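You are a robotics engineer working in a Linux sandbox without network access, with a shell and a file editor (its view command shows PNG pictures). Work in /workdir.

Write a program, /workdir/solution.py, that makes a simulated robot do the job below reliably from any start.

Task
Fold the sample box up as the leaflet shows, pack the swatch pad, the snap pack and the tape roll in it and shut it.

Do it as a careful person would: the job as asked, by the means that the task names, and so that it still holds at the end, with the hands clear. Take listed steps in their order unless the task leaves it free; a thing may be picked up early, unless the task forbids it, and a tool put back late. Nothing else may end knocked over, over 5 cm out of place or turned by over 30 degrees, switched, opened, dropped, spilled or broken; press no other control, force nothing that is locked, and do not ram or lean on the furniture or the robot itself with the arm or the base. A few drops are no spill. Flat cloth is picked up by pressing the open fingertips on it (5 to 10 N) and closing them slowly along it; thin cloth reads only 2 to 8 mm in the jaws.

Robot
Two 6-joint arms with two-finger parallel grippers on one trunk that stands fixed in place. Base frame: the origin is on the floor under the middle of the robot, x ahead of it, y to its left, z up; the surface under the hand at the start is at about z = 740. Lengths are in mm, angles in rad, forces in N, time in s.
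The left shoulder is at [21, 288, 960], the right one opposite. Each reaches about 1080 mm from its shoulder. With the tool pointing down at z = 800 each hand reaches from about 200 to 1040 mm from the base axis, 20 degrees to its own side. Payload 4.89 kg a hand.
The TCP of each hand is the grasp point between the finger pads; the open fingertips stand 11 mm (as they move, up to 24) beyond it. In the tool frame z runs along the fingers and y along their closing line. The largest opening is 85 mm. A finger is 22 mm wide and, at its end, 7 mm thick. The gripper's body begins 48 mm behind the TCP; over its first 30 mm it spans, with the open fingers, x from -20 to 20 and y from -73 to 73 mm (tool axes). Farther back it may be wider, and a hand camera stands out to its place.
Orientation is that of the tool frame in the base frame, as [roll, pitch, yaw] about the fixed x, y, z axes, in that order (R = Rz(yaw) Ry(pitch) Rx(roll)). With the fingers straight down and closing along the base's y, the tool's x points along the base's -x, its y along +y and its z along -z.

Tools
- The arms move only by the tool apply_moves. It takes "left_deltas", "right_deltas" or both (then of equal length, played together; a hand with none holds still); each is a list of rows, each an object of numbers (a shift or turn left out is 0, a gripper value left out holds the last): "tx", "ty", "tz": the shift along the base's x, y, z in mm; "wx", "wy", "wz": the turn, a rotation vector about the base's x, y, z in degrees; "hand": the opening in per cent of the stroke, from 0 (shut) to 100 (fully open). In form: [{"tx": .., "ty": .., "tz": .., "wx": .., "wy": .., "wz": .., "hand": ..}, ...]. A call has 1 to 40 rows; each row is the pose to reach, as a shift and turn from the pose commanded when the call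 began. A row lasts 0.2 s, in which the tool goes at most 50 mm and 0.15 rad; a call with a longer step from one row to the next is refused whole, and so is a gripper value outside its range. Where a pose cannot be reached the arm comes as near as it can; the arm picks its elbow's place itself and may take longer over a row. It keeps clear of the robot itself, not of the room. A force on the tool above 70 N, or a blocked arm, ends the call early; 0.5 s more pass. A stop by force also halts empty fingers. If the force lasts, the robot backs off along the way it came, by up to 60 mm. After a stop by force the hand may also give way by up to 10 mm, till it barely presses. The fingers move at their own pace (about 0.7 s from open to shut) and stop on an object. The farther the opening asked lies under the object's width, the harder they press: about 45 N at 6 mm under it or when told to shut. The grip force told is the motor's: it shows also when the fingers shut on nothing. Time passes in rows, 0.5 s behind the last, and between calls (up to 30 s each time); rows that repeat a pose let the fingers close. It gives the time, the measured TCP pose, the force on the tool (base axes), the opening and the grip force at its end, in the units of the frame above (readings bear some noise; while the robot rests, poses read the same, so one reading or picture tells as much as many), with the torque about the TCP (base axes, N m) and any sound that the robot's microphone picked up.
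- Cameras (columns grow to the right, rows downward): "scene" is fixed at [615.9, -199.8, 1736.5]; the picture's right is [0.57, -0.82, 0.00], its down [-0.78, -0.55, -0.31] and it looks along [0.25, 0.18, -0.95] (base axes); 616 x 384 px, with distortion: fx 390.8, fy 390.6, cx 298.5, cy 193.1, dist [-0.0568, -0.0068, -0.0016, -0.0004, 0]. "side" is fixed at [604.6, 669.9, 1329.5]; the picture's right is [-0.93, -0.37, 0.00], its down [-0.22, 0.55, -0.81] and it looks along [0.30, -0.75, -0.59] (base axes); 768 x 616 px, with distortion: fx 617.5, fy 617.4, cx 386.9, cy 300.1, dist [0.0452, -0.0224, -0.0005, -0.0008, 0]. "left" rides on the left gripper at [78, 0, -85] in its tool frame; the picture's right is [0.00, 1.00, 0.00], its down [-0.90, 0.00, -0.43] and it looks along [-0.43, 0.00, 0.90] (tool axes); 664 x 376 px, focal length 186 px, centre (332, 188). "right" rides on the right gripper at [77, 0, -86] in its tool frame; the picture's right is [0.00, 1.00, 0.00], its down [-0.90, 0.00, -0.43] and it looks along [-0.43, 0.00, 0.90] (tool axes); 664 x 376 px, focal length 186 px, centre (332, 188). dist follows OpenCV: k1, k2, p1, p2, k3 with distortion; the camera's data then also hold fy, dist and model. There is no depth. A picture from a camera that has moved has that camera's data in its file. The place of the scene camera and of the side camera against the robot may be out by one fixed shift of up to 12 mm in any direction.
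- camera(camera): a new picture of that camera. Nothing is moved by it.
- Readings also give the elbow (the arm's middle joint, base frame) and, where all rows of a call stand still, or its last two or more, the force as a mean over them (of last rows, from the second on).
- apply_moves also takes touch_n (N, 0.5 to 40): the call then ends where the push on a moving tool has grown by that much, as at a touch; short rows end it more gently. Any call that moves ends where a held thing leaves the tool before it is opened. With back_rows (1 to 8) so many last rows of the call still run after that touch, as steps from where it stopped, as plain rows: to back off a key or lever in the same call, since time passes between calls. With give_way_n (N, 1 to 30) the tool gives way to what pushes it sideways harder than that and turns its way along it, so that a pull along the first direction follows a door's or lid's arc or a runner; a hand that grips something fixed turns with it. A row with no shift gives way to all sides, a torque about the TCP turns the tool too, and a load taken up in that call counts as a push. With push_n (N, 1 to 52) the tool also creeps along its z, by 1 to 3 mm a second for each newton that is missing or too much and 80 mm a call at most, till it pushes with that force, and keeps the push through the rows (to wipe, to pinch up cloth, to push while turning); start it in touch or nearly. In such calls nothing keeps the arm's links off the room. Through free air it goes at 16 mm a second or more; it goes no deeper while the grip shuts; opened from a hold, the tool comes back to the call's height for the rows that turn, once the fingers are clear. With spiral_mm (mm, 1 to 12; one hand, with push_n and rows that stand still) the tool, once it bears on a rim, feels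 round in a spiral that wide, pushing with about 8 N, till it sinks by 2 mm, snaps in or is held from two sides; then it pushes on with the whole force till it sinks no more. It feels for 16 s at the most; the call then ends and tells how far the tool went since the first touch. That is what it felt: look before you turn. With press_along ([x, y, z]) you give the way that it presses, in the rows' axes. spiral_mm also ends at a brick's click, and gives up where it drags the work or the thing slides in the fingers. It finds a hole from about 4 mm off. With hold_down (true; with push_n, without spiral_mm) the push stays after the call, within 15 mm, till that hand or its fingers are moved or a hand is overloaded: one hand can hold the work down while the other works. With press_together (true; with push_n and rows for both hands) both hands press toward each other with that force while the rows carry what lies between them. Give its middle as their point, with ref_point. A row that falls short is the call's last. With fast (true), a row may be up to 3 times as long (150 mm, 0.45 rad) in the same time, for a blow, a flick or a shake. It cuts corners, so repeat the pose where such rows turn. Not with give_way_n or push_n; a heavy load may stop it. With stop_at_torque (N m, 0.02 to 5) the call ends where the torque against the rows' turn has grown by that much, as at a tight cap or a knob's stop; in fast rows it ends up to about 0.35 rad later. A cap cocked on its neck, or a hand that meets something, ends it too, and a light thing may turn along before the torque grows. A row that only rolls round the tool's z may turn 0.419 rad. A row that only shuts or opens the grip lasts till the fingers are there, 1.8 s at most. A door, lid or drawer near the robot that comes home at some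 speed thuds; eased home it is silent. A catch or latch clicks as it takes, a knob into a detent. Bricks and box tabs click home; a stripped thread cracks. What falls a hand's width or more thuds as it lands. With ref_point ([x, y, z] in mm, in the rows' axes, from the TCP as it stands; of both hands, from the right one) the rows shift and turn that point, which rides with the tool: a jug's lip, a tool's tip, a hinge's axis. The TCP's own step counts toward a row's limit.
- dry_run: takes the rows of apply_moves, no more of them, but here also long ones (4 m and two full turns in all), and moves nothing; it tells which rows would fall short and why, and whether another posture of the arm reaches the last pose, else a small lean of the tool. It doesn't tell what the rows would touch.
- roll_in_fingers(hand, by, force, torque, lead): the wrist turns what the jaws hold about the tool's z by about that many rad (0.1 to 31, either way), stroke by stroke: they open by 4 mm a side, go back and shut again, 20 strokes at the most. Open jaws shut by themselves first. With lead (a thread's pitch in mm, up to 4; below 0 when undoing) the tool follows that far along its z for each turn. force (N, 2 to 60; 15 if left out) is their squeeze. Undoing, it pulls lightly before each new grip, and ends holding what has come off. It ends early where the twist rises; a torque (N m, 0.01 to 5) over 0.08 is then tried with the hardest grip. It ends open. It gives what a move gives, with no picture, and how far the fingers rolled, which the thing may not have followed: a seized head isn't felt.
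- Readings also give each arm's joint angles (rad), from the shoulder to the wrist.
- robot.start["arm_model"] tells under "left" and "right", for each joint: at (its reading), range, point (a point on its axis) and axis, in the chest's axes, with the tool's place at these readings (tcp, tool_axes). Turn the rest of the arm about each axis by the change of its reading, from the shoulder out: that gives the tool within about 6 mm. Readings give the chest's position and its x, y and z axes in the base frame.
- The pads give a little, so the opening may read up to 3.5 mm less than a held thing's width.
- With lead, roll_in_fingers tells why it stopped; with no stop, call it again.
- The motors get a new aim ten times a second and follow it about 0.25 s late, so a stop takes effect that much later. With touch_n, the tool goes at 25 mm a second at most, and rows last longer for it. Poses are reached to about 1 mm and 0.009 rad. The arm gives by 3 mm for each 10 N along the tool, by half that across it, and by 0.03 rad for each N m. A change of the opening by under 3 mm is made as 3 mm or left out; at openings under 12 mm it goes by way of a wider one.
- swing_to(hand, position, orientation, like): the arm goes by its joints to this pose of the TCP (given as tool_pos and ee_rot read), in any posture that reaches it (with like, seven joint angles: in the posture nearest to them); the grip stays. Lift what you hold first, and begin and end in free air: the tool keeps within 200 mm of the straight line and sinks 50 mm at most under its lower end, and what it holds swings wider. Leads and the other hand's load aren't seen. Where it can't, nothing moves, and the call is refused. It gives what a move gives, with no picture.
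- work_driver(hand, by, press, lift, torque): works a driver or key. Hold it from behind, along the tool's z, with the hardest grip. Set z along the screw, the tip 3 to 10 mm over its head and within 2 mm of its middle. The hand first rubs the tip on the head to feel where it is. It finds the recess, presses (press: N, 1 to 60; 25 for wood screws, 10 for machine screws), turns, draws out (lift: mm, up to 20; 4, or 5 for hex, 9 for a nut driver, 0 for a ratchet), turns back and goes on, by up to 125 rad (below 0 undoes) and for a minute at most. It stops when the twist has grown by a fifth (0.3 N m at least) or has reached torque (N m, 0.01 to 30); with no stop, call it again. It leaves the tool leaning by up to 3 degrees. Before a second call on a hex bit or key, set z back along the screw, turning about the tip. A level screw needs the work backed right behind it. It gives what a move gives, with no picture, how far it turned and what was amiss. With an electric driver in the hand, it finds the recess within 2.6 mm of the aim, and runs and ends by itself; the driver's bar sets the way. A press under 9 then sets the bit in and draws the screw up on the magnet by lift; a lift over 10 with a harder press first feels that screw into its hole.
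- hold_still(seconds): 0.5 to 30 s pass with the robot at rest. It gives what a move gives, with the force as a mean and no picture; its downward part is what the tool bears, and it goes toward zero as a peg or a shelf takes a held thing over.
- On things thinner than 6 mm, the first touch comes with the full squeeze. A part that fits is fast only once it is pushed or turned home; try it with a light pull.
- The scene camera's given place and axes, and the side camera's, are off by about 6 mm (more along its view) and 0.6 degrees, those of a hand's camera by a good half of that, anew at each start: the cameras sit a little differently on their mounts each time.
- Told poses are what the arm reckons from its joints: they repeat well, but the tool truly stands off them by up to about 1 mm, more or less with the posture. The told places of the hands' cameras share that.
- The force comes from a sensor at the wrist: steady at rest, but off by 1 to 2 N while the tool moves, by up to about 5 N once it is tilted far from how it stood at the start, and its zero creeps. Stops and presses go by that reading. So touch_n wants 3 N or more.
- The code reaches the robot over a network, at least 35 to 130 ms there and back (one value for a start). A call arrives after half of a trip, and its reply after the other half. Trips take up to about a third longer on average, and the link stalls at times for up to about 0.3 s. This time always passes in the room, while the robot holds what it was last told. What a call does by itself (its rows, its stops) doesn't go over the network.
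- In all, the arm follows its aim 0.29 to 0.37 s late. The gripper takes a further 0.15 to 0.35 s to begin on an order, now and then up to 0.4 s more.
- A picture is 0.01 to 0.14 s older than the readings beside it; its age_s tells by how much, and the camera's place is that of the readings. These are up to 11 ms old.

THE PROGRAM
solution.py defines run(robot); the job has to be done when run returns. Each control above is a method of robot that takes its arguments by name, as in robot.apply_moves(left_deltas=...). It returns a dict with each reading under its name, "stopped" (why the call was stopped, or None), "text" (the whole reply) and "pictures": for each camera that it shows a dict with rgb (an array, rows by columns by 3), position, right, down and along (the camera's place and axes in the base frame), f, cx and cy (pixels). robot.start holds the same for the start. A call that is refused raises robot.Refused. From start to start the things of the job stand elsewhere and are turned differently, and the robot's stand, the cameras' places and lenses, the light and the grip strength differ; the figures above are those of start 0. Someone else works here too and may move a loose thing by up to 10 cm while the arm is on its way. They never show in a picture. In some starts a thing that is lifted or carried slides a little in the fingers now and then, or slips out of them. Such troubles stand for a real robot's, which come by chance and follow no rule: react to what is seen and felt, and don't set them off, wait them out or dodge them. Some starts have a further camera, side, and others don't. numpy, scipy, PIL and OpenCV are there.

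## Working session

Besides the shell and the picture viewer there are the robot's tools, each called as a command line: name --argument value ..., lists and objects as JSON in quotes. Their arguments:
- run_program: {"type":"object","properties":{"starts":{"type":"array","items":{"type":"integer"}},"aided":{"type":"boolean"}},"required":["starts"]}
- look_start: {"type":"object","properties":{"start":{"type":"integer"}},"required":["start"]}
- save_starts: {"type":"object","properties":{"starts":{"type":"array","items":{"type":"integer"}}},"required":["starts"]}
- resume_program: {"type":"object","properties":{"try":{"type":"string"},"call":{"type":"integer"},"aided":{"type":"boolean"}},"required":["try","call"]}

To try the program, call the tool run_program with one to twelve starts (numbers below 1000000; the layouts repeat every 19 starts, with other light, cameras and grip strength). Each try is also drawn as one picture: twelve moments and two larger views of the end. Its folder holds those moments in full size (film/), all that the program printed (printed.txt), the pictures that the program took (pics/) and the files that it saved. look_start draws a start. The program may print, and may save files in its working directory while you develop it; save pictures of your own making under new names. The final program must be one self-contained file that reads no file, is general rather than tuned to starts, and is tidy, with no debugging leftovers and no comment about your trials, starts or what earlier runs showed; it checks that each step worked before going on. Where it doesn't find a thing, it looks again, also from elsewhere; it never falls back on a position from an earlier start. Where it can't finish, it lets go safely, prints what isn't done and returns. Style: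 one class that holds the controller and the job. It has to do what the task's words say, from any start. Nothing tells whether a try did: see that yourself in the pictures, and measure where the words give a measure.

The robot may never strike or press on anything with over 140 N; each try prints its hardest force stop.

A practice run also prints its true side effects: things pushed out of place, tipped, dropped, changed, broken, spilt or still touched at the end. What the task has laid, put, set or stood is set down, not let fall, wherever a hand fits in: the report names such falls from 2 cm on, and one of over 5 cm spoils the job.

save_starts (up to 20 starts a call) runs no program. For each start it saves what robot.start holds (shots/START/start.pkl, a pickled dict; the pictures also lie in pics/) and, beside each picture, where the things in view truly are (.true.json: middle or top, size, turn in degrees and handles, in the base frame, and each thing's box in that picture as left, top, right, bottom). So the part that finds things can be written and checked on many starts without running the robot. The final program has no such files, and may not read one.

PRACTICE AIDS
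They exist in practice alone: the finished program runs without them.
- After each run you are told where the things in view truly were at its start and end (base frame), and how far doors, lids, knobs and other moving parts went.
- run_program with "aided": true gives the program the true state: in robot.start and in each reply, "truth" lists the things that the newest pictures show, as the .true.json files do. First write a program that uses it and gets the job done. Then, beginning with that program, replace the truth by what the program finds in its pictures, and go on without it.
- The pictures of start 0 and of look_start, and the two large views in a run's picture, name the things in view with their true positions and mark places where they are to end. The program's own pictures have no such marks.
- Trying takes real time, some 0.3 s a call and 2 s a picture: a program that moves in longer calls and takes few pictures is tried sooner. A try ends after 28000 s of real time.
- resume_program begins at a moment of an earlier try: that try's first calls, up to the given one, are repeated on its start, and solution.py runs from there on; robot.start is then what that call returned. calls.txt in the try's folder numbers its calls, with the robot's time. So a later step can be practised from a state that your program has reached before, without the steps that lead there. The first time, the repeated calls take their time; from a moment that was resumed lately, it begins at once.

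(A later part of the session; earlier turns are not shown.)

```bash
cd /workdir && wc -l *.py
```

```text
  821 core.py
  604 core_v1.py
   61 dev.py
   87 lib.py
   38 mock.py
   38 seq1.py
   25 seq2.py
   18 seq3.py
   19 sheet.py
   16 solution.py
   12 t1.py
   27 t2.py
   12 t3.py
   18 t4.py
   17 t5.py
   17 vt.py
 1830 total
```

```bash
cd /workdir && sed -n 1,520p core.py
```

```text
import re

import cv2
import numpy as np
from scipy.optimize import least_squares
from scipy.spatial.transform import Rotation as Rot

X, Y, Z = np.eye(3)
HANDS = ('left', 'right')
TABLE = 740.0
CELL = 2.0
GRID = np.stack(np.meshgrid(np.arange(300, 1300, CELL), np.arange(-850, 750, CELL), 0, indexing='ij'), -1)[:, :, 0]
UPRIGHT = Rot.from_matrix(np.diag([-1.0, 1.0, -1.0]))


def sin(a):
    return np.sin(np.radians(a))


def cos(a):
    return np.cos(np.radians(a))


def vec(*a):
    return np.array(a, float)


def unit(v):
    return v / np.linalg.norm(v)


def tip_length(gap):
    """How far the fingertips stand beyond the TCP at this opening."""
    return np.sqrt(57.0 ** 2 - (gap / 2 - 5.9) ** 2) - 32.7


class Halt(Exception):
    """The job cannot go on from here."""


class Arm:
    """Kinematics of one arm, and spheres that enclose it."""

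    def __init__(self, model, chest):
        used = [0, 1, 3, 4, 5, 6]
        self.used = used
        self.at = np.array(model['at'])[used]
        self.range = np.array(model['range'])[used]
        self.point = np.array(model['point'])[used] + chest
        self.axis = np.array([unit(np.array(model['axis'][i])) for i in used])
        self.tcp = np.array(model['tcp']) + chest
        self.turn = Rot.from_matrix(np.array(model['tool_axes']).T).as_matrix()

    def forward(self, q):
        r, t, points, axes = np.eye(3), np.zeros(3), [], []
        for p, a, turn in zip(self.point, self.axis, Rot.from_rotvec(self.axis * (q - self.at)[:, None]).as_matrix()):
            points.append(r @ p + t)
            axes.append(r @ a)
            r, t = r @ turn, t + r @ (p - turn @ p)
        return r @ self.tcp + t, r @ self.turn, np.array(points), np.array(axes)

    def solve(self, pose, q):
        """Joint angles near q that reach the pose, or None."""
        for _ in range(25):
            p, r, points, axes = self.forward(q)
            error = np.r_[pose[0] - p, 300 * (pose[1] * Rot.from_matrix(r.T)).as_rotvec()]
            if np.linalg.norm(error) < 0.3:
                return q if np.all((q > self.range[:, 0] + 0.03) & (q < self.range[:, 1] - 0.03)) else None
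            jac = np.vstack([np.cross(axes, p - points).T, 300 * axes.T])
            change = np.linalg.solve(jac.T @ jac + 4 * np.eye(6), jac.T @ error)
            q = q + change * min(1.0, 0.3 / np.abs(change).max())
        return None

    def spheres(self, q, gap, loaded=False):
        """Rows of x, y, z, radius; the fingers come first."""
        p, r, points, _ = self.forward(q)
        end, half = tip_length(gap), gap / 2
        hand = [(x, s * y, z, size) for s in (-1, 1) for x, y, z, size in
                [(sx, half + 3, end - depth, 7) for sx in (-5, 5) for depth in (7, 19)] +
                [(0, half + 9, end - 35, 15), (0, 26 + half * 0.65, end - 52, 17), (0, 46 + half * 0.2, -50, 20),
                 (0, 46 + half * 0.2, -70, 20), (0, 15 + half * 0.2, -42, 20)]]
        hand += [(89, 0, -104, 30), (55, 0, -108, 14)] + [(0, 0, z, 43) for z in range(-90, -276, -37)]
        hand += [(x, y, end - 2, 10) for x in (-36, -12, 12, 36) for y in (-18, 0, 18) if loaded]
        hand = np.array(hand, float)
        hand[:, :3] = hand[:, :3] @ r.T + p
        elbow, first, second, third = points[2], points[3], points[4], p - 242 * r[:, 2]
        links = [np.linspace(second + 0.2 * (second - third), third, 4), np.linspace(first + 0.15 * (first - second), second, 5),
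                 np.linspace(elbow, first, 10)]
        return np.vstack([hand] + [np.c_[link, np.full(len(link), 46.0)] for link in links])


def clearance(a, b):
    return (np.linalg.norm(a[:, None, :3] - b[None, :, :3], axis=2) - a[:, None, 3] - b[None, :, 3]).min()


def mirrored(half):
    return half + [(-x, y) for x, y in half[::-1]]


# The flat blank: for each panel its parent, a point of its crease, the way it runs from there, and its outline.
PANELS = {'base': (None, (0, 0), Y, mirrored([(86.5, -81.5), (86.5, 81.5)])),
          'front wall': ('base', (0, -81.5), -Y, mirrored([(87.5, -132.6), (87.5, -81.5)])),
          'wall top': ('front wall', (0, -132.6), -Y, mirrored([(83, -139.3), (83, -132.6)])),
          'inner wall': ('wall top', (0, -139.3), -Y,
                         mirrored([(31, -186.5), (33, -189.5), (61, -189.5), (63, -186.5), (80, -186.5), (83, -139.3)])),
          'back wall': ('base', (0, 81.5), Y, mirrored([(86, 81.5), (86, 132.6)])),
          'lid': ('back wall', (0, 132.6), Y, mirrored([(82, 132.6), (82, 285.7)])),
          'flap': ('lid', (0, 285.7), Y, mirrored([(76, 285.7), (64, 327.5)]))}
for _s in (-1, 1):
    for _name, _parent, _crease, _out, _outline in [
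            (('side', _s), 'base', (86.5, 0), _s * X, [(86.5, -78), (136.5, -78), (136.5, 78), (86.5, 78)]),
            (('wing', _s), 'lid', (82, 0), _s * X, [(82, 139), (94, 144), (109, 160), (122, 186), (122, 262), (82, 278)])] + [
            (('ear', _s, t), ('side', _s), (0, t * 78.2), t * Y,
             [(88, t * 78.2), (134.5, t * 78.2), (134.5, t * 124), (118, t * 136.5), (88, t * 136.5)][::t]) for t in (-1, 1)]:
        PANELS[_name] = (_parent, (_s * _crease[0], _crease[1]), _out, [(_s * x, y) for x, y in _outline][::_s])


def panel_frames(folds):
    """Turn and shift that take each panel from the flat blank to its place at these crease angles."""
    frames = {None: (np.eye(3), np.zeros(3))}
    for name, (parent, crease, out, _) in PANELS.items():
        r, t = frames[parent]
        a, pivot = folds.get(name, 0), vec(*crease, 1.5)
        turn = np.eye(3) + (cos(a) - 1) * (np.outer(out, out) + np.outer(Z, Z)) + sin(a) * (np.outer(Z, out) - np.outer(out, Z))
        frames[name] = (r @ turn, t + r @ (pivot - turn @ pivot))
    return frames


def rim_points(spacing=6.0):
    """Points along the outlines of all panels: panel number, place and outward direction in the flat blank."""
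    found = []
    for number, (_, _, _, outline) in enumerate(PANELS.values()):
        for a, b in zip(np.array(outline), np.roll(outline, -1, axis=0)):
            n = int(np.linalg.norm(b - a) / spacing)
            found += [(number, vec(*(a + (b - a) * (k + 0.5) / n), 1.5), np.cross(unit(vec(*(b - a), 0)), Z)) for k in range(n)]
    return [np.array(column) for column in zip(*found)]


RIM = rim_points()

# Length and width of each thing, and where it is to lie in the box.
THINGS = {'swatch pad': (84, 48, (-31, -12)), 'snap pack': (62, 44, (32, -25)), 'tape roll': (48, 48, (31, 36))}


def box_axes(yaw):
    """Columns: across the box away from the robot, along it toward the lid, up."""
    return np.column_stack([vec(cos(yaw), sin(yaw), 0) * np.sign(cos(yaw)), vec(-sin(yaw), cos(yaw), 0), Z])


def rim_places(place, folds):
    """The outline points in the base frame, and how each one's panel is turned."""
    frames, axes = panel_frames(folds), box_axes(place[2])
    r, t = (np.array([frames[name][i] for name in PANELS])[RIM[0]] for i in (0, 1))
    return (np.einsum('nij,nj->ni', r, RIM[1]) + t) @ axes.T + vec(*place[:2], TABLE), axes @ r


def sample(image, pixels):
    return cv2.remap(image, np.clip(pixels, -9, 9999).astype(np.float32), None, cv2.INTER_LINEAR)


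class View:
    """One picture with its camera; colours are taken relative to those of the table."""

    def __init__(self, picture, mount, spheres):
        self.picture = picture
        self.size = picture['rgb'].shape[:2]
        self.matrix = np.array([[picture['f'], 0, picture['cx']], [0, picture.get('fy', picture['f']), picture['cy']], [0, 0, 1.0]])
        self.dist = np.array(picture.get('dist', np.zeros(5)), float)
        self.remount(mount)
        pixels = np.indices(self.size)[::-1].reshape(2, -1).T.astype(np.float32)
        rays = np.c_[cv2.undistortPoints(pixels[:, None], self.matrix, self.dist)[:, 0], np.ones(len(pixels))] @ self.axes.T
        rays = (rays / np.linalg.norm(rays, axis=1)[:, None]).reshape(*self.size, 3).astype(np.float32)
        centres, radii = spheres[:, :3] - self.position, spheres[:, 3] + 3
        square = (centres ** 2).sum(1) - radii ** 2
        hidden = (rays[::2, ::2] @ centres[square > 900].T.astype(np.float32) > np.sqrt(square[square > 900])).any(2)
        self.free = cv2.resize(1 - hidden.astype(np.float32), self.size[::-1])
        self.ground = self.position + rays * ((TABLE - self.position[2]) / np.minimum(rays[..., 2:], -1e-3))
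        rgb = picture['rgb'].astype(np.float32) + 4
        middle = rgb[(np.abs(self.ground[..., :2] - (770, -50)) < (170, 480)).all(2) & (self.free > 0)]
        self.rgb = rgb / np.median(middle[middle[:, 2] >= np.percentile(middle[:, 2], 65)], axis=0)
        self.red, self.green, self.blue = np.log(cv2.GaussianBlur(self.rgb, (0, 0), 0.8)).transpose(2, 0, 1)
        warmth = self.red - self.blue
        self.card = ((warmth > 0.36) & (self.red - self.green > 0.2 * warmth) & (self.red > -1.7)).astype(np.float32)

    def remount(self, mount):
        """Corrects the camera by a shift (mm) and a turn (degrees) in its own axes."""
        axes = np.column_stack([self.picture[k] for k in ('right', 'down', 'along')])
        self.position = np.array(self.picture['position']) + axes @ mount[:3]
        self.axes = axes @ Rot.from_rotvec(mount[3:], degrees=True).as_matrix()

    def project(self, points):
        d = (points - self.position) @ self.axes
        x, y = (d[..., i] / np.maximum(d[..., 2], 5) for i in (0, 1))
        k1, k2, p1, p2, k3 = self.dist
        r = x * x + y * y
        g = 1 + r * (k1 + r * (k2 + r * k3))
        x, y = x * g + 2 * p1 * x * y + p2 * (r + 2 * x * x), y * g + p1 * (r + 2 * y * y) + 2 * p2 * x * y
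        return np.stack([x, y], -1) * self.matrix.diagonal()[:2] + self.matrix[:2, 2] - 0.5

    def plan(self, image, z):
        """The image as a map of the level plane at height z, on GRID."""
        return sample(image, self.project(GRID + Z * z))

    def silhouette(self, place, folds):
        mask, frames, axes = np.zeros(self.size, np.uint8), panel_frames(folds), box_axes(place[2])
        for name, (_, _, _, outline) in PANELS.items():
            r, t = frames[name]
            corners = (np.array([(x, y, z) for x, y in outline for z in (0, 3)]) @ r.T + t) @ axes.T + vec(*place[:2], TABLE)
            cv2.fillConvexPoly(mask, cv2.convexHull(np.round(self.project(corners) * 16).astype(np.int32)), 1, shift=4)
        return mask.astype(np.float32)

    def rim(self, place, folds):
        """Where the panels' outlines show: pixels, outward directions and distances."""
        points, r = rim_places(place, folds)
        pixels = self.project(points)
        along, out, face = (self.project(points + np.einsum('nij,nj->ni', r, d)) - pixels
                            for d in (np.cross(Z, RIM[2]), RIM[2], 0 * RIM[2] + 1.5 * Z))
        normal = along[:, ::-1] * (1, -1) / (np.linalg.norm(along, axis=1)[:, None] + 1e-9)
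        normal *= np.where((normal * out).sum(1) < 0, -1, 1)[:, None]
        return pixels + normal * np.abs((normal * face).sum(1))[:, None], normal

    def match(self, place, folds, reach):
        """Finds the card's border near the expected one: point numbers, pixels, directions, and how many were sought."""
        pixels, normal = self.rim(place, folds)
        def along(image, steps):
            return sample(image, pixels[:, None] + normal[:, None] * np.asarray(steps)[None, :, None])
        sought = (along(self.silhouette(place, folds), [2.5, 4]).max(1) < 0.3) & (along(self.free, [-4, 0, 4]).min(1) > 0.99)
        steps = np.arange(-reach - 3, reach + 3.1, 0.5)
        colour, card = along(self.rgb, steps), along(self.card, steps)
        slope = np.linalg.norm(colour[:, 8:-4] - colour[:, 4:-8], axis=2)
        score = slope * (card[:, :-12] + card[:, 2:-10] > 0.7) * (card[:, 12:] < 0.5) * (along(self.free, steps[12:]) > 0.5)
        best, steps = score.argmax(1), steps[6:-6]
        weight = np.maximum(slope - 0.5 * score.max(1)[:, None], 0) * (np.abs(steps - steps[best][:, None]) <= 1.5)
        offset = (weight * steps).sum(1) / (weight.sum(1) + 1e-9)
        found = np.flatnonzero(sought & (score.max(1) > 0.1))
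        return found, (pixels + normal * offset[:, None])[found], normal[found], sought.sum()

    def thing(self, name, near=None):
        """Middle of the top and direction of the length of a thing, or None."""
        length, width, _ = THINGS[name]
        colour = {'swatch pad': np.minimum.reduce([self.blue - self.green - 0.09, 0.15 - abs(self.red - self.green), -0.25 - self.green]),
                  'snap pack': self.green - self.blue - 2 * abs(self.red - self.green) - 0.11,
                  'tape roll': self.green - self.red - 0.22}[name]
        mask = (self.plan(np.where((self.free > 0) & (self.green > -2), colour, -0.1), TABLE + 19) > 0).astype(np.uint8)
        mask &= cv2.boxFilter(mask, -1, (3, 3), normalize=False) > 2
        count, groups = cv2.connectedComponents(cv2.dilate(mask, np.ones((9, 9))))
        best = (1.0, None)
        for group in range(1, count):
            middle, size, angle = cv2.minAreaRect(GRID[(groups == group) & (mask > 0)][:, :2].astype(np.float32))
            misfit = np.hypot(max(size) - length, min(size) - width) / 30
            misfit += 0 if near is None else np.linalg.norm(middle - near[:2]) / 1000
            if misfit < best[0] and 450 < middle[0] < 1150:
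                angle += 90 * (size[1] > size[0])
                best = (misfit, (vec(*middle, TABLE + 19), angle))
        return best[1]


class Job:
    def __init__(self, robot):
        self.robot = robot
        self.now = robot.start
        self.aim = {h: self.measured(h) for h in HANDS}
        self.arms = {h: Arm(self.arm_model()[h], np.array(self.now['chest position'])) for h in HANDS}
        self.mounts = {camera: np.zeros(6) for camera in (*HANDS, 'scene', 'side')}
        self.carrier = None
        self.folds = {}
        self.things = {}
        self.set_box(vec(750, 0, 0))

    def arm_model(self):
        return self.robot.start['arm_model']

    # Moving. Places are in the box's frame unless they are whole poses.

    def call(self, name, **args):
        reply = getattr(self.robot, name)(**args)
        if name != 'camera':
            self.now = reply
        return reply

    def measured(self, hand):
        return (np.array(self.now[hand + '_tool_pos'], float), Rot.from_euler('xyz', self.now[hand + '_ee_rot']))

    def set_box(self, place):
        self.place, self.origin, self.axes = place, vec(*place[:2], TABLE), box_axes(place[2])
        self.back, self.front = HANDS if self.axes[1, 1] > 0 else HANDS[::-1]

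    def local(self, point):
        return self.axes.T @ (point - self.origin)

    def pose(self, tip, camera, lean=0.0, toward=X, gap=0.0):
        """TCP pose for a fingertip centre in the box frame; the wrist leans toward a level direction."""
        turn = Rot.from_rotvec(np.cross(Z, toward) * np.radians(lean))
        z, x = self.axes @ turn.apply(-Z), self.axes @ turn.apply(camera)
        return (self.origin + self.axes @ tip - z * tip_length(gap), Rot.from_matrix(np.column_stack([x, np.cross(z, x), z])))

    def shifted(self, hand, shift):
        return (self.aim[hand][0] + self.axes @ shift, self.aim[hand][1])

    def force(self, hand):
        return self.axes.T @ self.now[hand + '_wrist_force']

    def tip(self, hand):
        p, r = self.measured(hand)
        return self.axes.T @ (p + r.apply(Z) * tip_length(min(self.now[hand + '_finger_gap'], 85)) - self.origin)

    def rows(self, paths, step, turn):
        """Cuts the hands' paths into rows that are played together."""
        rows = {h: [self.aim[h]] for h in paths}
        for i in range(max(map(len, paths.values()))):
            legs = {}
            for h, path in paths.items():
                (p0, r0), (p1, r1) = rows[h][-1], path[min(i, len(path) - 1)]
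                legs[h] = (p0, r0, p1 - p0, (r1 * r0.inv()).as_rotvec())
            n = max(1, *(int(np.ceil(max(np.linalg.norm(d) / step, np.linalg.norm(w) / turn) - 1e-6)) for _, _, d, w in legs.values()))
            for h, (p0, r0, d, w) in legs.items():
                rows[h] += [(p0 + d * k / n, Rot.from_rotvec(w * k / n) * r0) for k in range(1, n + 1)]
        return {h: r[1:] for h, r in rows.items()}

    def joints(self, hand):
        return np.array(self.now[hand + '_joint angles'])[self.arms[hand].used]

    def body(self, hand, joints, gap=0.0):
        return self.arms[hand].spheres(joints, min(85.0, max(self.now[hand + '_finger_gap'], gap)), hand == self.carrier)

    def objection(self, rows, gaps, shy=False):
        """Why these rows must not be played, or None. Shy rows must keep off the box, too."""
        q = {h: self.joints(h) for h in HANDS}
        body = {h: self.body(h, q[h]) for h in HANDS}
        box = np.c_[rim_places(self.place, self.folds)[0], np.full(len(RIM[0]), 6.0)]
        self.least = before = clearance(*body.values())
        for i in range(len(next(iter(rows.values())))):
            for h in rows:
                q[h] = self.arms[h].solve(rows[h][i], q[h])
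                if q[h] is None:
                    return 'a pose is out of reach of the %s arm' % h
                body[h] = self.body(h, q[h], gaps.get(h, 0))
                if shy and clearance(body[h], box) < 0:
                    return 'the box is in the way'
            self.least = min(self.least, clearance(*body.values()))
            if self.least < min(4.0, before - 1):
                return 'the arms would come too close'
        return None

    def play(self, paths, step=45.0, turn=0.14, gaps=None, rest=0, **options):
        """Moves the hands along their paths; False if that ended at a touch or at the loss of the load."""
        gaps = gaps or {}
        paths = {h: p if isinstance(p, list) else [p] for h, p in paths.items()}
        for h in gaps:
            paths.setdefault(h, [self.aim[h]])
        rows = {h: r + r[-1:] * rest for h, r in self.rows(paths, step, turn).items()}
        objection = self.objection(rows, gaps)
        if objection:
            raise Halt(objection)
        first, count = 0, len(next(iter(rows.values())))
        while first < count:
            args, last = {}, min(first + 40, count)
            for h in rows:
                p0, r0 = self.aim[h]
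                grip = {'hand': float(np.clip(gaps[h] / 0.85, 0, 100))} if h in gaps else {}
                deltas = [np.r_[p - p0, (r * r0.inv()).as_rotvec(degrees=True)] for p, r in rows[h][first:last]]
                args[h + '_deltas'] = [dict(zip(('tx', 'ty', 'tz', 'wx', 'wy', 'wz'), map(float, d)), **grip) for d in deltas]
            stop = self.call('apply_moves', **args, **options)['stopped']
            short = any('reach' in key or 'short' in key for key in self.now)
            for h in rows:
                self.aim[h] = self.measured(h) if short or stop or 'push_n' in options else rows[h][last - 1]
            if stop and ('as much as was asked' in stop or self.carrier and 'left the tool' in stop):
                return False
            if short or stop and 'left the tool' not in stop:
                raise Halt('a move ended early')
            row = re.search(r'row (\d+)', stop or '')
            first = first + max(1, int(row.group(1)) - 1) if row else last
        return True

    def own(self, hand):
        return Y if hand == self.back else -Y

    def route(self, hand, pose, gaps, height):
        """The lowest way to above the pose that keeps off the box and the other arm, or None."""
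        def raised(p, level, x=None, y=None):
            place = self.local(p[0])
            place = vec(place[0] if x is None else x, place[1] if y is None else y, max(place[2], level + 24))
            return (self.origin + self.axes @ place, p[1])
        here, side = self.aim[hand], self.own(hand)[1]
        for level in (height, 150, 215):
            start, end = raised(here, level), raised(pose, level)
            ways = [[start, end]] + [[raised(p, level, y=side * max(aside, side * self.local(p[0])[1])) for p in (here, pose)]
                                     for aside in (140, 200, 280, 380)]
            if hand == self.carrier:
                ways = [[start, end], [start, raised((start[0], end[1]), level, x=170), raised(pose, level, x=170, y=115)]]
            for a, b, *rest in ways:
                for turning in ([], [((a[0] + b[0]) / 2, UPRIGHT)]):
                    way = [start, a, *turning, b, *rest, end]
                    rows = self.rows({hand: way}, 45.0, 0.14)[hand][len(self.rows({hand: [start]}, 45.0, 0.14)[hand]):]
                    if not self.objection({hand: rows}, gaps, shy=True):
                        return way
        return None

    def travel(self, hand, pose, gap=None, height=75.0):
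        """Goes to the pose from above."""
        gaps = {} if gap is None else {hand: gap}
        way = self.route(hand, pose, gaps, height)
        if not way:
            raise Halt('there is no free way for the %s arm' % hand)
        if not (self.play({hand: way[0]}) and self.play({hand: way[1:]}, gaps=gaps)):
            raise Halt('a thing slipped out of the hand')
        if way[-1][0][2] > pose[0][2] + 0.1 and not self.play({hand: pose}, step=5, touch_n=12):
            raise Halt('something is in the way of the %s hand' % hand)

    def stand_by(self, hand, distance=200):
        """Goes to where the hand's camera overlooks the box."""
        self.travel(hand, self.pose(self.own(hand) * distance + vec(25, 0, 130), -X))

    def retreat(self, hand):
        self.travel(hand, (vec(400, 400 if hand == 'left' else -400, TABLE + 200), UPRIGHT))

    def lift_off(self, hand, height=70):
        self.play({hand: self.shifted(hand, Z * height)})
        self.aim[hand] = self.measured(hand)

    def press(self, hand, force, shift=vec(0, 0, 0)):
        self.play({hand: self.shifted(hand, shift)}, step=1.5, rest=3, push_n=force, hold_down=True, press_along=[0, 0, -1])

    def feel(self, hand, pose, force=5):
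        """Creeps toward the pose; tells whether the hand met something twice at the same place."""
        last = None
        while not self.play({hand: pose}, step=1.5, touch_n=force):
            if last is not None and np.linalg.norm(self.aim[hand][0] - last) < 1.2:
                return True
            last = self.aim[hand][0]
        return False

    # Seeing

    def view(self, camera):
        picture = self.call('camera', camera=camera)['pictures'][camera]
        return View(picture, self.mounts[camera], np.vstack([self.body(h, self.joints(h)) for h in HANDS]))

    def search_box(self, view, yaws):
        """The place at which the box's shape best covers the card in the picture."""
        seen = view.plan((2 * view.card - 1) * view.free, TABLE)[::2, ::2]
        best = (-np.inf, None)
        for yaw in yaws:
            shape = view.plan(view.silhouette(vec(780, -50, yaw), self.folds), TABLE)[::2, ::2]
            halo = cv2.dilate(shape, np.ones((9, 9)))
            column, row, width, height = cv2.boundingRect((halo > 0).astype(np.uint8))
            scores = cv2.matchTemplate(seen, (2 * shape - halo)[row:row + height, column:column + width], cv2.TM_CCORR)
            _, score, _, (j, i) = cv2.minMaxLoc(scores / halo.sum())
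            if score > best[0]:
                best = (score, vec(780 + (i - row) * 2 * CELL, -50 + (j - column) * 2 * CELL, yaw))
        return best

    def fit(self, views, place, reaches=(10, 6, 3, 2), mount=None):
        """Fits the box to its border in the views; returns its place, its folds, the camera's mount and the share of the border found."""
        names = list(self.folds)
        guess = np.r_[place, [self.folds[n] for n in names], [] if mount is None else mount]
        doubt = np.r_[30, 30, 10, [1.5] * len(names), [] if mount is None else [3, 3, 3, 0.3, 0.3, 0.3]]
        def unpack(p):
            for view in views if mount is not None else []:
                view.remount(p[-6:])
            return p[:3], dict(zip(names, p[3:]))
        def misses(p):
            state = unpack(p)
            return np.concatenate([((v.rim(*state)[0][found] - pixels) * normal).sum(1) for v, (found, pixels, normal, _) in zip(views, matches)])
        p = guess
        for reach in reaches:
            matches = [view.match(*unpack(p), reach) for view in views]
            for _ in range(2):
                miss = misses(p)
                slopes = np.array([(misses(p + 0.01 * e) - miss) / 0.01 for e in np.eye(len(p))])
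                weighted = slopes / (1 + (miss / (reach / 4)) ** 2) * (np.abs(slopes).max(0) < 30)
                p = p - np.linalg.solve(weighted @ slopes.T + np.diag(doubt ** -2.0), weighted @ miss + (p - guess) / doubt ** 2)
        self.debug = matches, misses(p)
        return (*unpack(p), p[-6:], (np.abs(misses(p)) < 1).sum() / max(40, sum(m[3] for m in matches)))

    def find_edge(self, view):
        """The table's front edge as x at y = 0 and its slope."""
        ys, xs = np.arange(-450, 400, 10.0), np.arange(440, 740, 1.0)
        pixels = view.project(np.stack(np.broadcast_arrays(xs, ys[:, None], TABLE), -1))
        blue, usable = sample(view.rgb[..., 2], pixels), sample(view.free * (1 - view.card), pixels) > 0.9
        rise = np.clip(blue[:, 8:] - blue[:, :-8], 0, None) * usable[:, 8:] * (blue[:, :-8] < 0.7)
        slopes = np.arange(-0.25, 0.25, 0.004)
        columns = np.clip(np.arange(rise.shape[1]) + np.round(slopes[:, None, None] * ys[:, None]).astype(int), 0, rise.shape[1] - 1)
        scores = rise[np.arange(len(ys))[:, None], columns].mean(1)
        i, j = np.unravel_index(scores.argmax(), scores.shape)
        return xs[j + 4], slopes[i], scores.max()

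    def locate(self, camera):
        """Measures the box anew; tells how far it was from where it was believed to be."""
        view = self.view(camera)
        place, folds, _, share = self.fit([view], self.place)
        if share < 0.6:
            place, folds, _, share = self.fit([view], self.search_box(view, self.place[2] + np.arange(-40, 41, 4))[1])
        if share < 0.5:
            raise Halt('the box does not look as it should')
        moved = np.linalg.norm((place - self.place) * (1, 1, 2))
        self.set_box(place)
        self.folds, self.seen = folds, view
        return moved

    def calibrate(self, hand):
        """Finds how the hand's camera sits on its mount from three views of the flat blank."""
        views = []
        for camera, tip, lean in ((Y, (-30, 30, 150), 0), (-X, (40, 70, 130), 15), (-Y, (-30, 110, 90), 0)):
            self.travel(hand, self.pose(vec(*tip), camera, lean, -X), gap=85)
            views.append(self.view(hand))
        place, _, mount, share = self.fit(views, self.search_box(views[1], self.place[2] + np.arange(-40, 41, 4))[1], mount=np.zeros(6))
        if share < 0.6:
            raise Halt('the blank does not look as it should')
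        self.mounts[hand] = mount
        self.set_box(place)
        self.stand_by(hand, 300)

    def survey(self):
        """Finds the blank, the table's edge and the things from the fixed camera."""
        for hand in HANDS:
            self.retreat(hand)
        view = self.view('scene')
        score, place = self.search_box(view, range(-178, 180, 4))
        if score < 0.6:
```

```bash
cd /workdir && sed -n 520,821p core.py
```

```text
        if score < 0.6:
            raise Halt('the blank is not to be seen')
        place, _, self.mounts['scene'], _ = self.fit([view], place, mount=np.zeros(6))
        self.set_box(place)
        self.edge = self.find_edge(view)
        self.things = {name: view.thing(name) for name in THINGS}
        self.seen = view

    # Setting the blank right

    def berth(self, y):
        """The place at which the box lies along the table's edge."""
        x, slope = self.edge[:2]
        yaw = -np.degrees(np.arctan(slope))
        return vec(x + slope * y + 100, y, yaw + 180 * round((self.place[2] - yaw) / 180))

    def drag(self, goal):
        """Slides the blank to a new place under two fingertips."""
        turn = Rot.from_rotvec(-Y * np.radians(15)) * UPRIGHT
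        def at(hand, share, h):
            x, y, yaw = self.place + (goal - self.place) * share
            reach = 160 if hand == self.back else -35
            return (vec(x - reach * sin(yaw), y + reach * cos(yaw), TABLE + h) - turn.apply(vec(11, 0, 24)), turn)
        depth = {}
        for hand in HANDS:
            self.travel(hand, at(hand, 0, 12), gap=0)
            self.play({hand: at(hand, 0, -5)}, step=2, touch_n=5)
            depth[hand] = self.aim[hand][0][2] - at(hand, 0, 0)[0][2] - 4.5
        self.play({h: at(h, 0, depth[h]) for h in HANDS}, step=2)
        self.play({h: [at(h, share, depth[h]) for share in np.linspace(0, 1, 6)] for h in HANDS}, step=10, rest=1)
        self.play({h: [at(h, 1, 8), at(h, 1, 130)] for h in HANDS}, step=25)
        self.set_box(goal)

    def square_up(self):
        for _ in range(6):
            goal = self.berth(self.station)
            if np.all(np.abs(goal - self.place) < (4, 12, 1)):
                return
            self.drag(goal)
            self.locate(self.front)
        raise Halt('the blank does not slide')

    # Folding

    def pin(self, hand, x, y, against):
        """Pins the card to the table, braced against a push in the given direction, and measures where it lies."""
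        side = self.own(hand)
        def at(z):
            return self.pose(vec(x, y, z) + 11 * (cos(36) * -side + sin(36) * Z), -side, 36, side)
        self.travel(hand, at(9), gap=0)
        self.play({hand: at(-5)}, step=2, touch_n=5)
        self.press(hand, 35)
        self.press(hand, 35, np.clip(0.25 * (self.force(hand) - 6 * against), -5, 5) * (1, 1, 0))
        if self.locate(self.front if hand == self.back else self.back) > 12:
            raise Halt('the box has moved')

    def pin_wall(self):
        """Pins the box down by the top of its front wall, and measures where it lies."""
        def at(z):
            return self.pose(vec(0, -82 + 11 * cos(28), z + 11 * sin(28)), -Y, 28, -Y)
        self.travel(self.front, at(62), gap=0)
        if self.play({self.front: at(42)}, step=2, touch_n=5):
            raise Halt('the front wall is not where it should be')
        self.press(self.front, 28)
        if self.locate(self.back) > 12:
            raise Halt('the box has moved')

    def peel(self, hand, crease, out, length, camera, upto, press=3.5, clear=12):
        """Lifts a flat panel by friction on its edge, with the fingers' narrow side."""
        def at(r, h):
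            return self.pose(crease + out * (r + 11) + Z * h, camera)
        self.travel(hand, at(length + clear, 6), gap=0)
        for _ in range(8):
            self.play({hand: at(length + 8, 6)}, step=10)
            self.play({hand: at(length + 8, -4)}, step=1.5, touch_n=4)
            floor = self.tip(hand)[2]
            if not self.feel(hand, at(length - 8, floor + 1.0)):
                return
            edge = np.clip((self.tip(hand) - crease) @ out - 11.5, length - 2, length + 3)
            angles = np.r_[0, 0, 0, 3, np.linspace(8, upto, int(upto / 6))]
            radii = edge - np.interp(angles, [10, 38], [5, press])
            self.play({hand: [at(edge, floor)] + [at(r * cos(a), floor + r * sin(a)) for a, r in zip(angles, radii)]}, step=8, rest=2)
            push = self.force(hand) @ out
            self.play({hand: at(length + clear, length)}, step=15, rest=2)
            if push - self.force(hand) @ out > 1.0:
                return
            self.play({hand: at(length + clear, 6)}, step=15)
        raise Halt('a panel does not come off the table')

    def sweep(self, hand, crease, out, length, upto, camera, radius, dwell=0.5):
        """Gets under a peeled panel, pushes it over and holds it there while the crease sets."""
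        half = 11 if abs(camera @ out) > 0.5 else 7
        def at(r, h):
            return self.pose(crease + out * (r + half) + Z * h, camera)
        self.play({hand: [at(length + 16, length), at(length + 8, 4)]}, step=20)
        path = [at(length * cos(a), np.clip(length * sin(a) - 12, 4, radius)) for a in (25, 35, 45, 55, 65, 75, 90)]
        path += [at(radius * cos(a) + 1.5 * sin(a), 1.5 + radius * sin(a) - 1.5 * cos(a)) for a in np.linspace(90, upto, 8)[1:]]
        self.play({hand: path}, step=6, rest=1)
        self.call('hold_still', seconds=dwell)
        push = self.force(hand)
        self.play({hand: [at(-5, 40), at(length, 40)]}, step=20, rest=2)
        if np.linalg.norm(push - self.force(hand)) < 1.2:
            raise Halt('a panel slipped off the fingers')

    def fold_side(self, sx):
        self.pin(self.back, -sx * 45, 0, -sx * X)
        crease = vec(sx * 86.5, -8, 0)
        self.peel(self.front, crease, sx * X, 50, -X, 55)
        self.sweep(self.front, crease, sx * X, 50, 146, -Y, radius=36, dwell=12)
        self.folds['side', sx] = 82
        self.stand_by(self.front)
        self.lift_off(self.back)

    def fold_ear(self, hand, sx, upto, tilt):
        """Sweeps the ear round, touching it low down so that the side keeps its lean."""
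        sy = self.own(hand)[1]
        def at(a):
            radius, lean, height = (np.interp(a, [70, 125], v) for v in ([44, 38], [tilt, 0], [9, 20]))
            inward = radius * sin(a) - 1.5 * cos(a) - 7 * np.clip(3 * cos(a), -1, 1)
            ahead = radius * cos(a) + 1.5 * sin(a) + 11 * np.clip(3 * sin(a), -1, 1)
            return self.pose(vec(sx * (86.5 - inward), sy * (78.2 + ahead), height), self.own(hand), lean, sx * X)
        self.travel(hand, at(-30), gap=0)
        self.play({hand: [at(a) for a in np.linspace(-30, upto, 16)]}, step=10)
        self.call('hold_still', seconds=10)
        self.play({hand: [at(a) for a in np.linspace(upto, 75, 6)]}, step=15)
        self.folds['ear', sx, sy] = 86 if sy < 0 else 96

    def fold_front_ears(self):
        hand = self.front
        self.pin(self.back, 0, 55, Y)
        for sx in (1, -1):
            self.fold_ear(hand, sx, 150, 16)
            def at(x):
                return self.pose(vec(sx * x, -40, 35), -Y)
            self.travel(hand, at(132))
            self.play({hand: [at(96.7), at(96.7), at(96.7), at(122)]}, step=10)
        self.stand_by(hand)

    def raise_front(self):
        hand = self.front
        self.locate(hand)
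        self.peel(hand, vec(0, -134, 0), -Y, 52.5, -Y, 68, press=0.7)
        self.sweep(hand, vec(0, -134, 0), -Y, 52.5, 125, -Y, radius=28)
        self.folds['wall top'] = 54
        self.peel(hand, vec(0, -81.5, 0), -Y, 52.6, -Y, 72, clear=35)
        self.folds['front wall'] = 34

    def roll_front(self):
        """One finger stands the front wall up while the other rolls the inner wall over the ears."""
        hand = self.front
        def at(y, z, lean, gap):
            return self.pose(vec(0, y + gap / 2 * cos(lean), z + gap / 2 * sin(lean)), -X, lean, -Y, gap)
        self.travel(hand, at(-190, 20, 50, 85), gap=85, height=110)
        self.play({hand: at(-135, 13, 50, 85)}, step=10)
        self.play({hand: [at(y, z, 50, 85) for y, z in ((-116, 17), (-101, 32), (-90, 37), (-83, 38))]}, step=6)
        for z, lean, gap in ((38, 50, 70), (38, 50, 55), (38, 50, 40), (38, 15, 40), (38, 15, 32), (38, 0, 32)):
            self.play({hand: at(-83, z, lean, gap)}, gaps={hand: gap}, step=3, turn=0.07)
        for _ in range(5):
            self.play({hand: at(-83, 7, 0, 32)}, gaps={hand: 32}, step=3)
            self.play({hand: at(-82, 7, 0, 10)}, gaps={hand: 0}, step=2.5, rest=4)
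            self.call('hold_still', seconds=4)
            if self.now[hand + '_finger_gap'] < 12:
                break
        self.play({}, gaps={hand: 30})
        self.play({hand: at(-83, 66, 0, 10)}, step=15)
        self.play({}, gaps={hand: 0})
        self.play({hand: at(-83, 45, 0, 10)}, step=2, touch_n=5)
        self.press(hand, 30)
        self.lift_off(hand)
        self.folds.update(dict.fromkeys(['front wall', 'wall top', 'inner wall', ('side', 1), ('side', -1), ('ear', 1, -1), ('ear', -1, -1)], 89.5))
        self.lift_off(self.back)

    def fold_back_ears(self):
        self.stand_by(self.back)
        self.pin_wall()
        for sx in (1, -1):
            self.fold_ear(self.back, sx, 155, 5)
        self.lift_off(self.front)

    def fold_wing(self, sx):
        self.stand_by(self.back, 400)
        self.pin(self.front, -sx * 45, 205, -sx * X)
        crease = vec(sx * 82, 224, 0)
        self.peel(self.back, crease, sx * X, 40, -X, 55)
        self.sweep(self.back, crease, sx * X, 40, 160, Y, radius=28, dwell=10)
        self.folds['wing', sx] = 90
        self.stand_by(self.back, 400)
        self.lift_off(self.front)

    def fold_flap(self):
        self.stand_by(self.back, 400)
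        self.pin(self.front, 0, 205, -Y)
        crease = vec(0, 285.7, 0)
        self.peel(self.back, crease, Y, 41.8, Y, 55)
        self.sweep(self.back, crease, Y, 41.8, 110, Y, radius=30)
        self.folds['flap'] = 55
        self.stand_by(self.back, 400)
        self.lift_off(self.front)

    def raise_back(self):
        """Takes the lid by a wing and swings it up about the back wall's crease."""
        hand = self.back
        def at(a, away=0):
            tip = vec(-82, 81.5, 1.5) + Rot.from_rotvec(X * np.radians(a)).apply(vec(0, 118 + away * sin(54), 16 + away * cos(54)))
            return self.pose(tip, -Y, 54 - a, Y)
        self.pin_wall()
        self.travel(hand, at(0), gap=30)
        self.play({}, gaps={hand: 0}, rest=2)
        self.play({hand: [at(a) for a in np.linspace(0, 90, 19)]}, step=15)
        self.call('hold_still', seconds=10)
        self.play({hand: [at(a) for a in np.linspace(90, 45, 10)]}, step=15)
        self.play({}, gaps={hand: 30}, rest=2)
        self.play({hand: at(45, 90)}, step=20)
        self.folds['back wall'] = 41
        self.lift_off(self.front)
        self.stand_by(hand, 400)
        self.stand_by(self.front)
        self.locate(self.front)

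    # Packing

    def pick(self, name):
        """Finds the thing and takes it by its long sides; returns the hand."""
        length, width, _ = THINGS[name]
        for _ in range(8):
            spot = self.things[name][0]
            hand = 'left' if spot[1] > 0 else 'right'
            home = unit(self.local(vec(60, 420 if hand == 'left' else -420, spot[2])) - self.local(spot))
            views = [self.pose(self.local(spot) + Z * 75 + home * (back - 45), home, lean, home) for back, lean in ((0, 0), (40, 0), (60, 15), (80, 30))]
            self.travel(hand, next((p for p in views if self.route(hand, p, {}, 75)), views[-1]), gap=85)
            self.things[name] = self.view(hand).thing(name, spot)
            if np.linalg.norm(self.things[name][0] - spot) > 40:
                continue
            spot, angle = self.things[name]
            turns = angle + np.arange(0, 360, 180 if length > width else 30)
            cameras = sorted((self.axes.T @ vec(cos(a), sin(a), 0) for a in turns), key=lambda c: -c @ home)
            grips = [self.pose(self.local(spot) - Z * 13, c, gap=width) for c in cameras]
            grips = [g for g in grips if self.route(hand, g, {}, 40)]
            if not grips:
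                self.draw_near(hand, name, home)
                continue
            self.travel(hand, grips[0], gap=width + 22, height=40)
            self.play({}, gaps={hand: width - 6}, rest=2)
            return hand
        raise Halt('the %s cannot be taken' % name)

    def draw_near(self, hand, name, home):
        """Slides a thing that lies too far off toward the shoulder, under a fingertip."""
        spot, angle = self.things[name]
        def at(way, h):
            return self.pose(self.local(spot) + home * (way - 11 * cos(35)) + Z * (h + 11 * sin(35)), -np.cross(Z, home), 35, home)
        self.travel(hand, at(0, 8), gap=0, height=45)
        self.play({hand: at(0, -8)}, step=2, touch_n=4)
        depth = self.aim[hand][0][2] - at(0, 0)[0][2] - 2.5
        self.play({hand: [at(0, depth), at(0, depth), at(80, depth), at(80, 30)]}, step=10)
        self.things[name] = (spot + self.axes @ home * 80, angle)

    def pack(self, name):
        _, width, slot = THINGS[name]
        hand = self.carrier = self.pick(name)
        poses = [self.pose(vec(*slot, 72), camera, gap=width) for camera in (Y, -Y)]
        poses.sort(key=lambda p: (p[1] * self.aim[hand][1].inv()).magnitude())
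        self.travel(hand, next((p for p in poses if self.route(hand, p, {}, 72)), poses[0]), height=72)
        self.play({hand: self.shifted(hand, -67 * Z)}, step=3, touch_n=4)
        self.carrier = None
        self.play({}, gaps={hand: self.now[hand + '_finger_gap'] + 8}, rest=2)
        self.play({hand: self.shifted(hand, 70 * Z)}, step=15)
        self.stand_by(hand, 400 if hand == self.back else 200)
        self.locate(self.front)

    def shut(self):
        back, front = self.back, self.front
        def upper(y, z, lean, gap):
            return self.pose(vec(0, y + gap / 2 * cos(lean), z - gap / 2 * sin(lean)), -X, lean, Y, gap)
        def behind(a):
            radius = np.interp(a, [40, 90], [185, 125])
            return upper(84.5 + radius * cos(a), radius * sin(a) - 6, np.interp(a, [65, 90], [73, 66]), 0)
        def astride(opening, radius=52):
            y, z = 81.5 - radius * cos(opening) + 1.5 * sin(opening), 52.6 + radius * sin(opening) + 1.5 * cos(opening)
            gap = np.hypot(83 - y, z - 30)
            self.play({back: upper(y, z, np.degrees(np.arctan2(z - 30, 83 - y)), gap)}, gaps={back: gap}, step=5, turn=0.06)
        def corner(y, z):
            return self.pose(vec(0, y - 11 * cos(15), z - 11 * sin(15)), -Y, 15, -Y)
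        self.pin_wall()
        self.travel(back, upper(330, 85, 73, 0), gap=0)
        self.play({back: [behind(a) for a in np.linspace(29, 90, 12)]}, step=15)
        for opening in (60, 48, 36):
            astride(opening)
        self.lift_off(front, 25)
        self.play({front: [self.shifted(front, -40 * Y), corner(-112, 80)]}, step=15)
        astride(21)
        self.play({front: [corner(-112, 105), corner(-88, 100)]}, step=10)
        self.play({front: [corner(-61.5 - 33 * cos(a), 107.5 - 33 * sin(a)) for a in (30, 50, 70, 88)]}, step=5)
        self.play({front: corner(-66, 62)}, step=4)
        astride(12)
        self.play({front: [corner(-90, 64), corner(-90, 110), corner(-35, 110)]}, step=10)
        self.play({front: corner(-40, 59.5)}, step=4, touch_n=25)
        self.play({back: self.shifted(back, vec(0, 60, 60))})
        self.folds.update({'back wall': 89, 'lid': 91, 'flap': 89})
        self.stand_by(back, 300)
        self.stand_by(front)
        self.locate(front)
```

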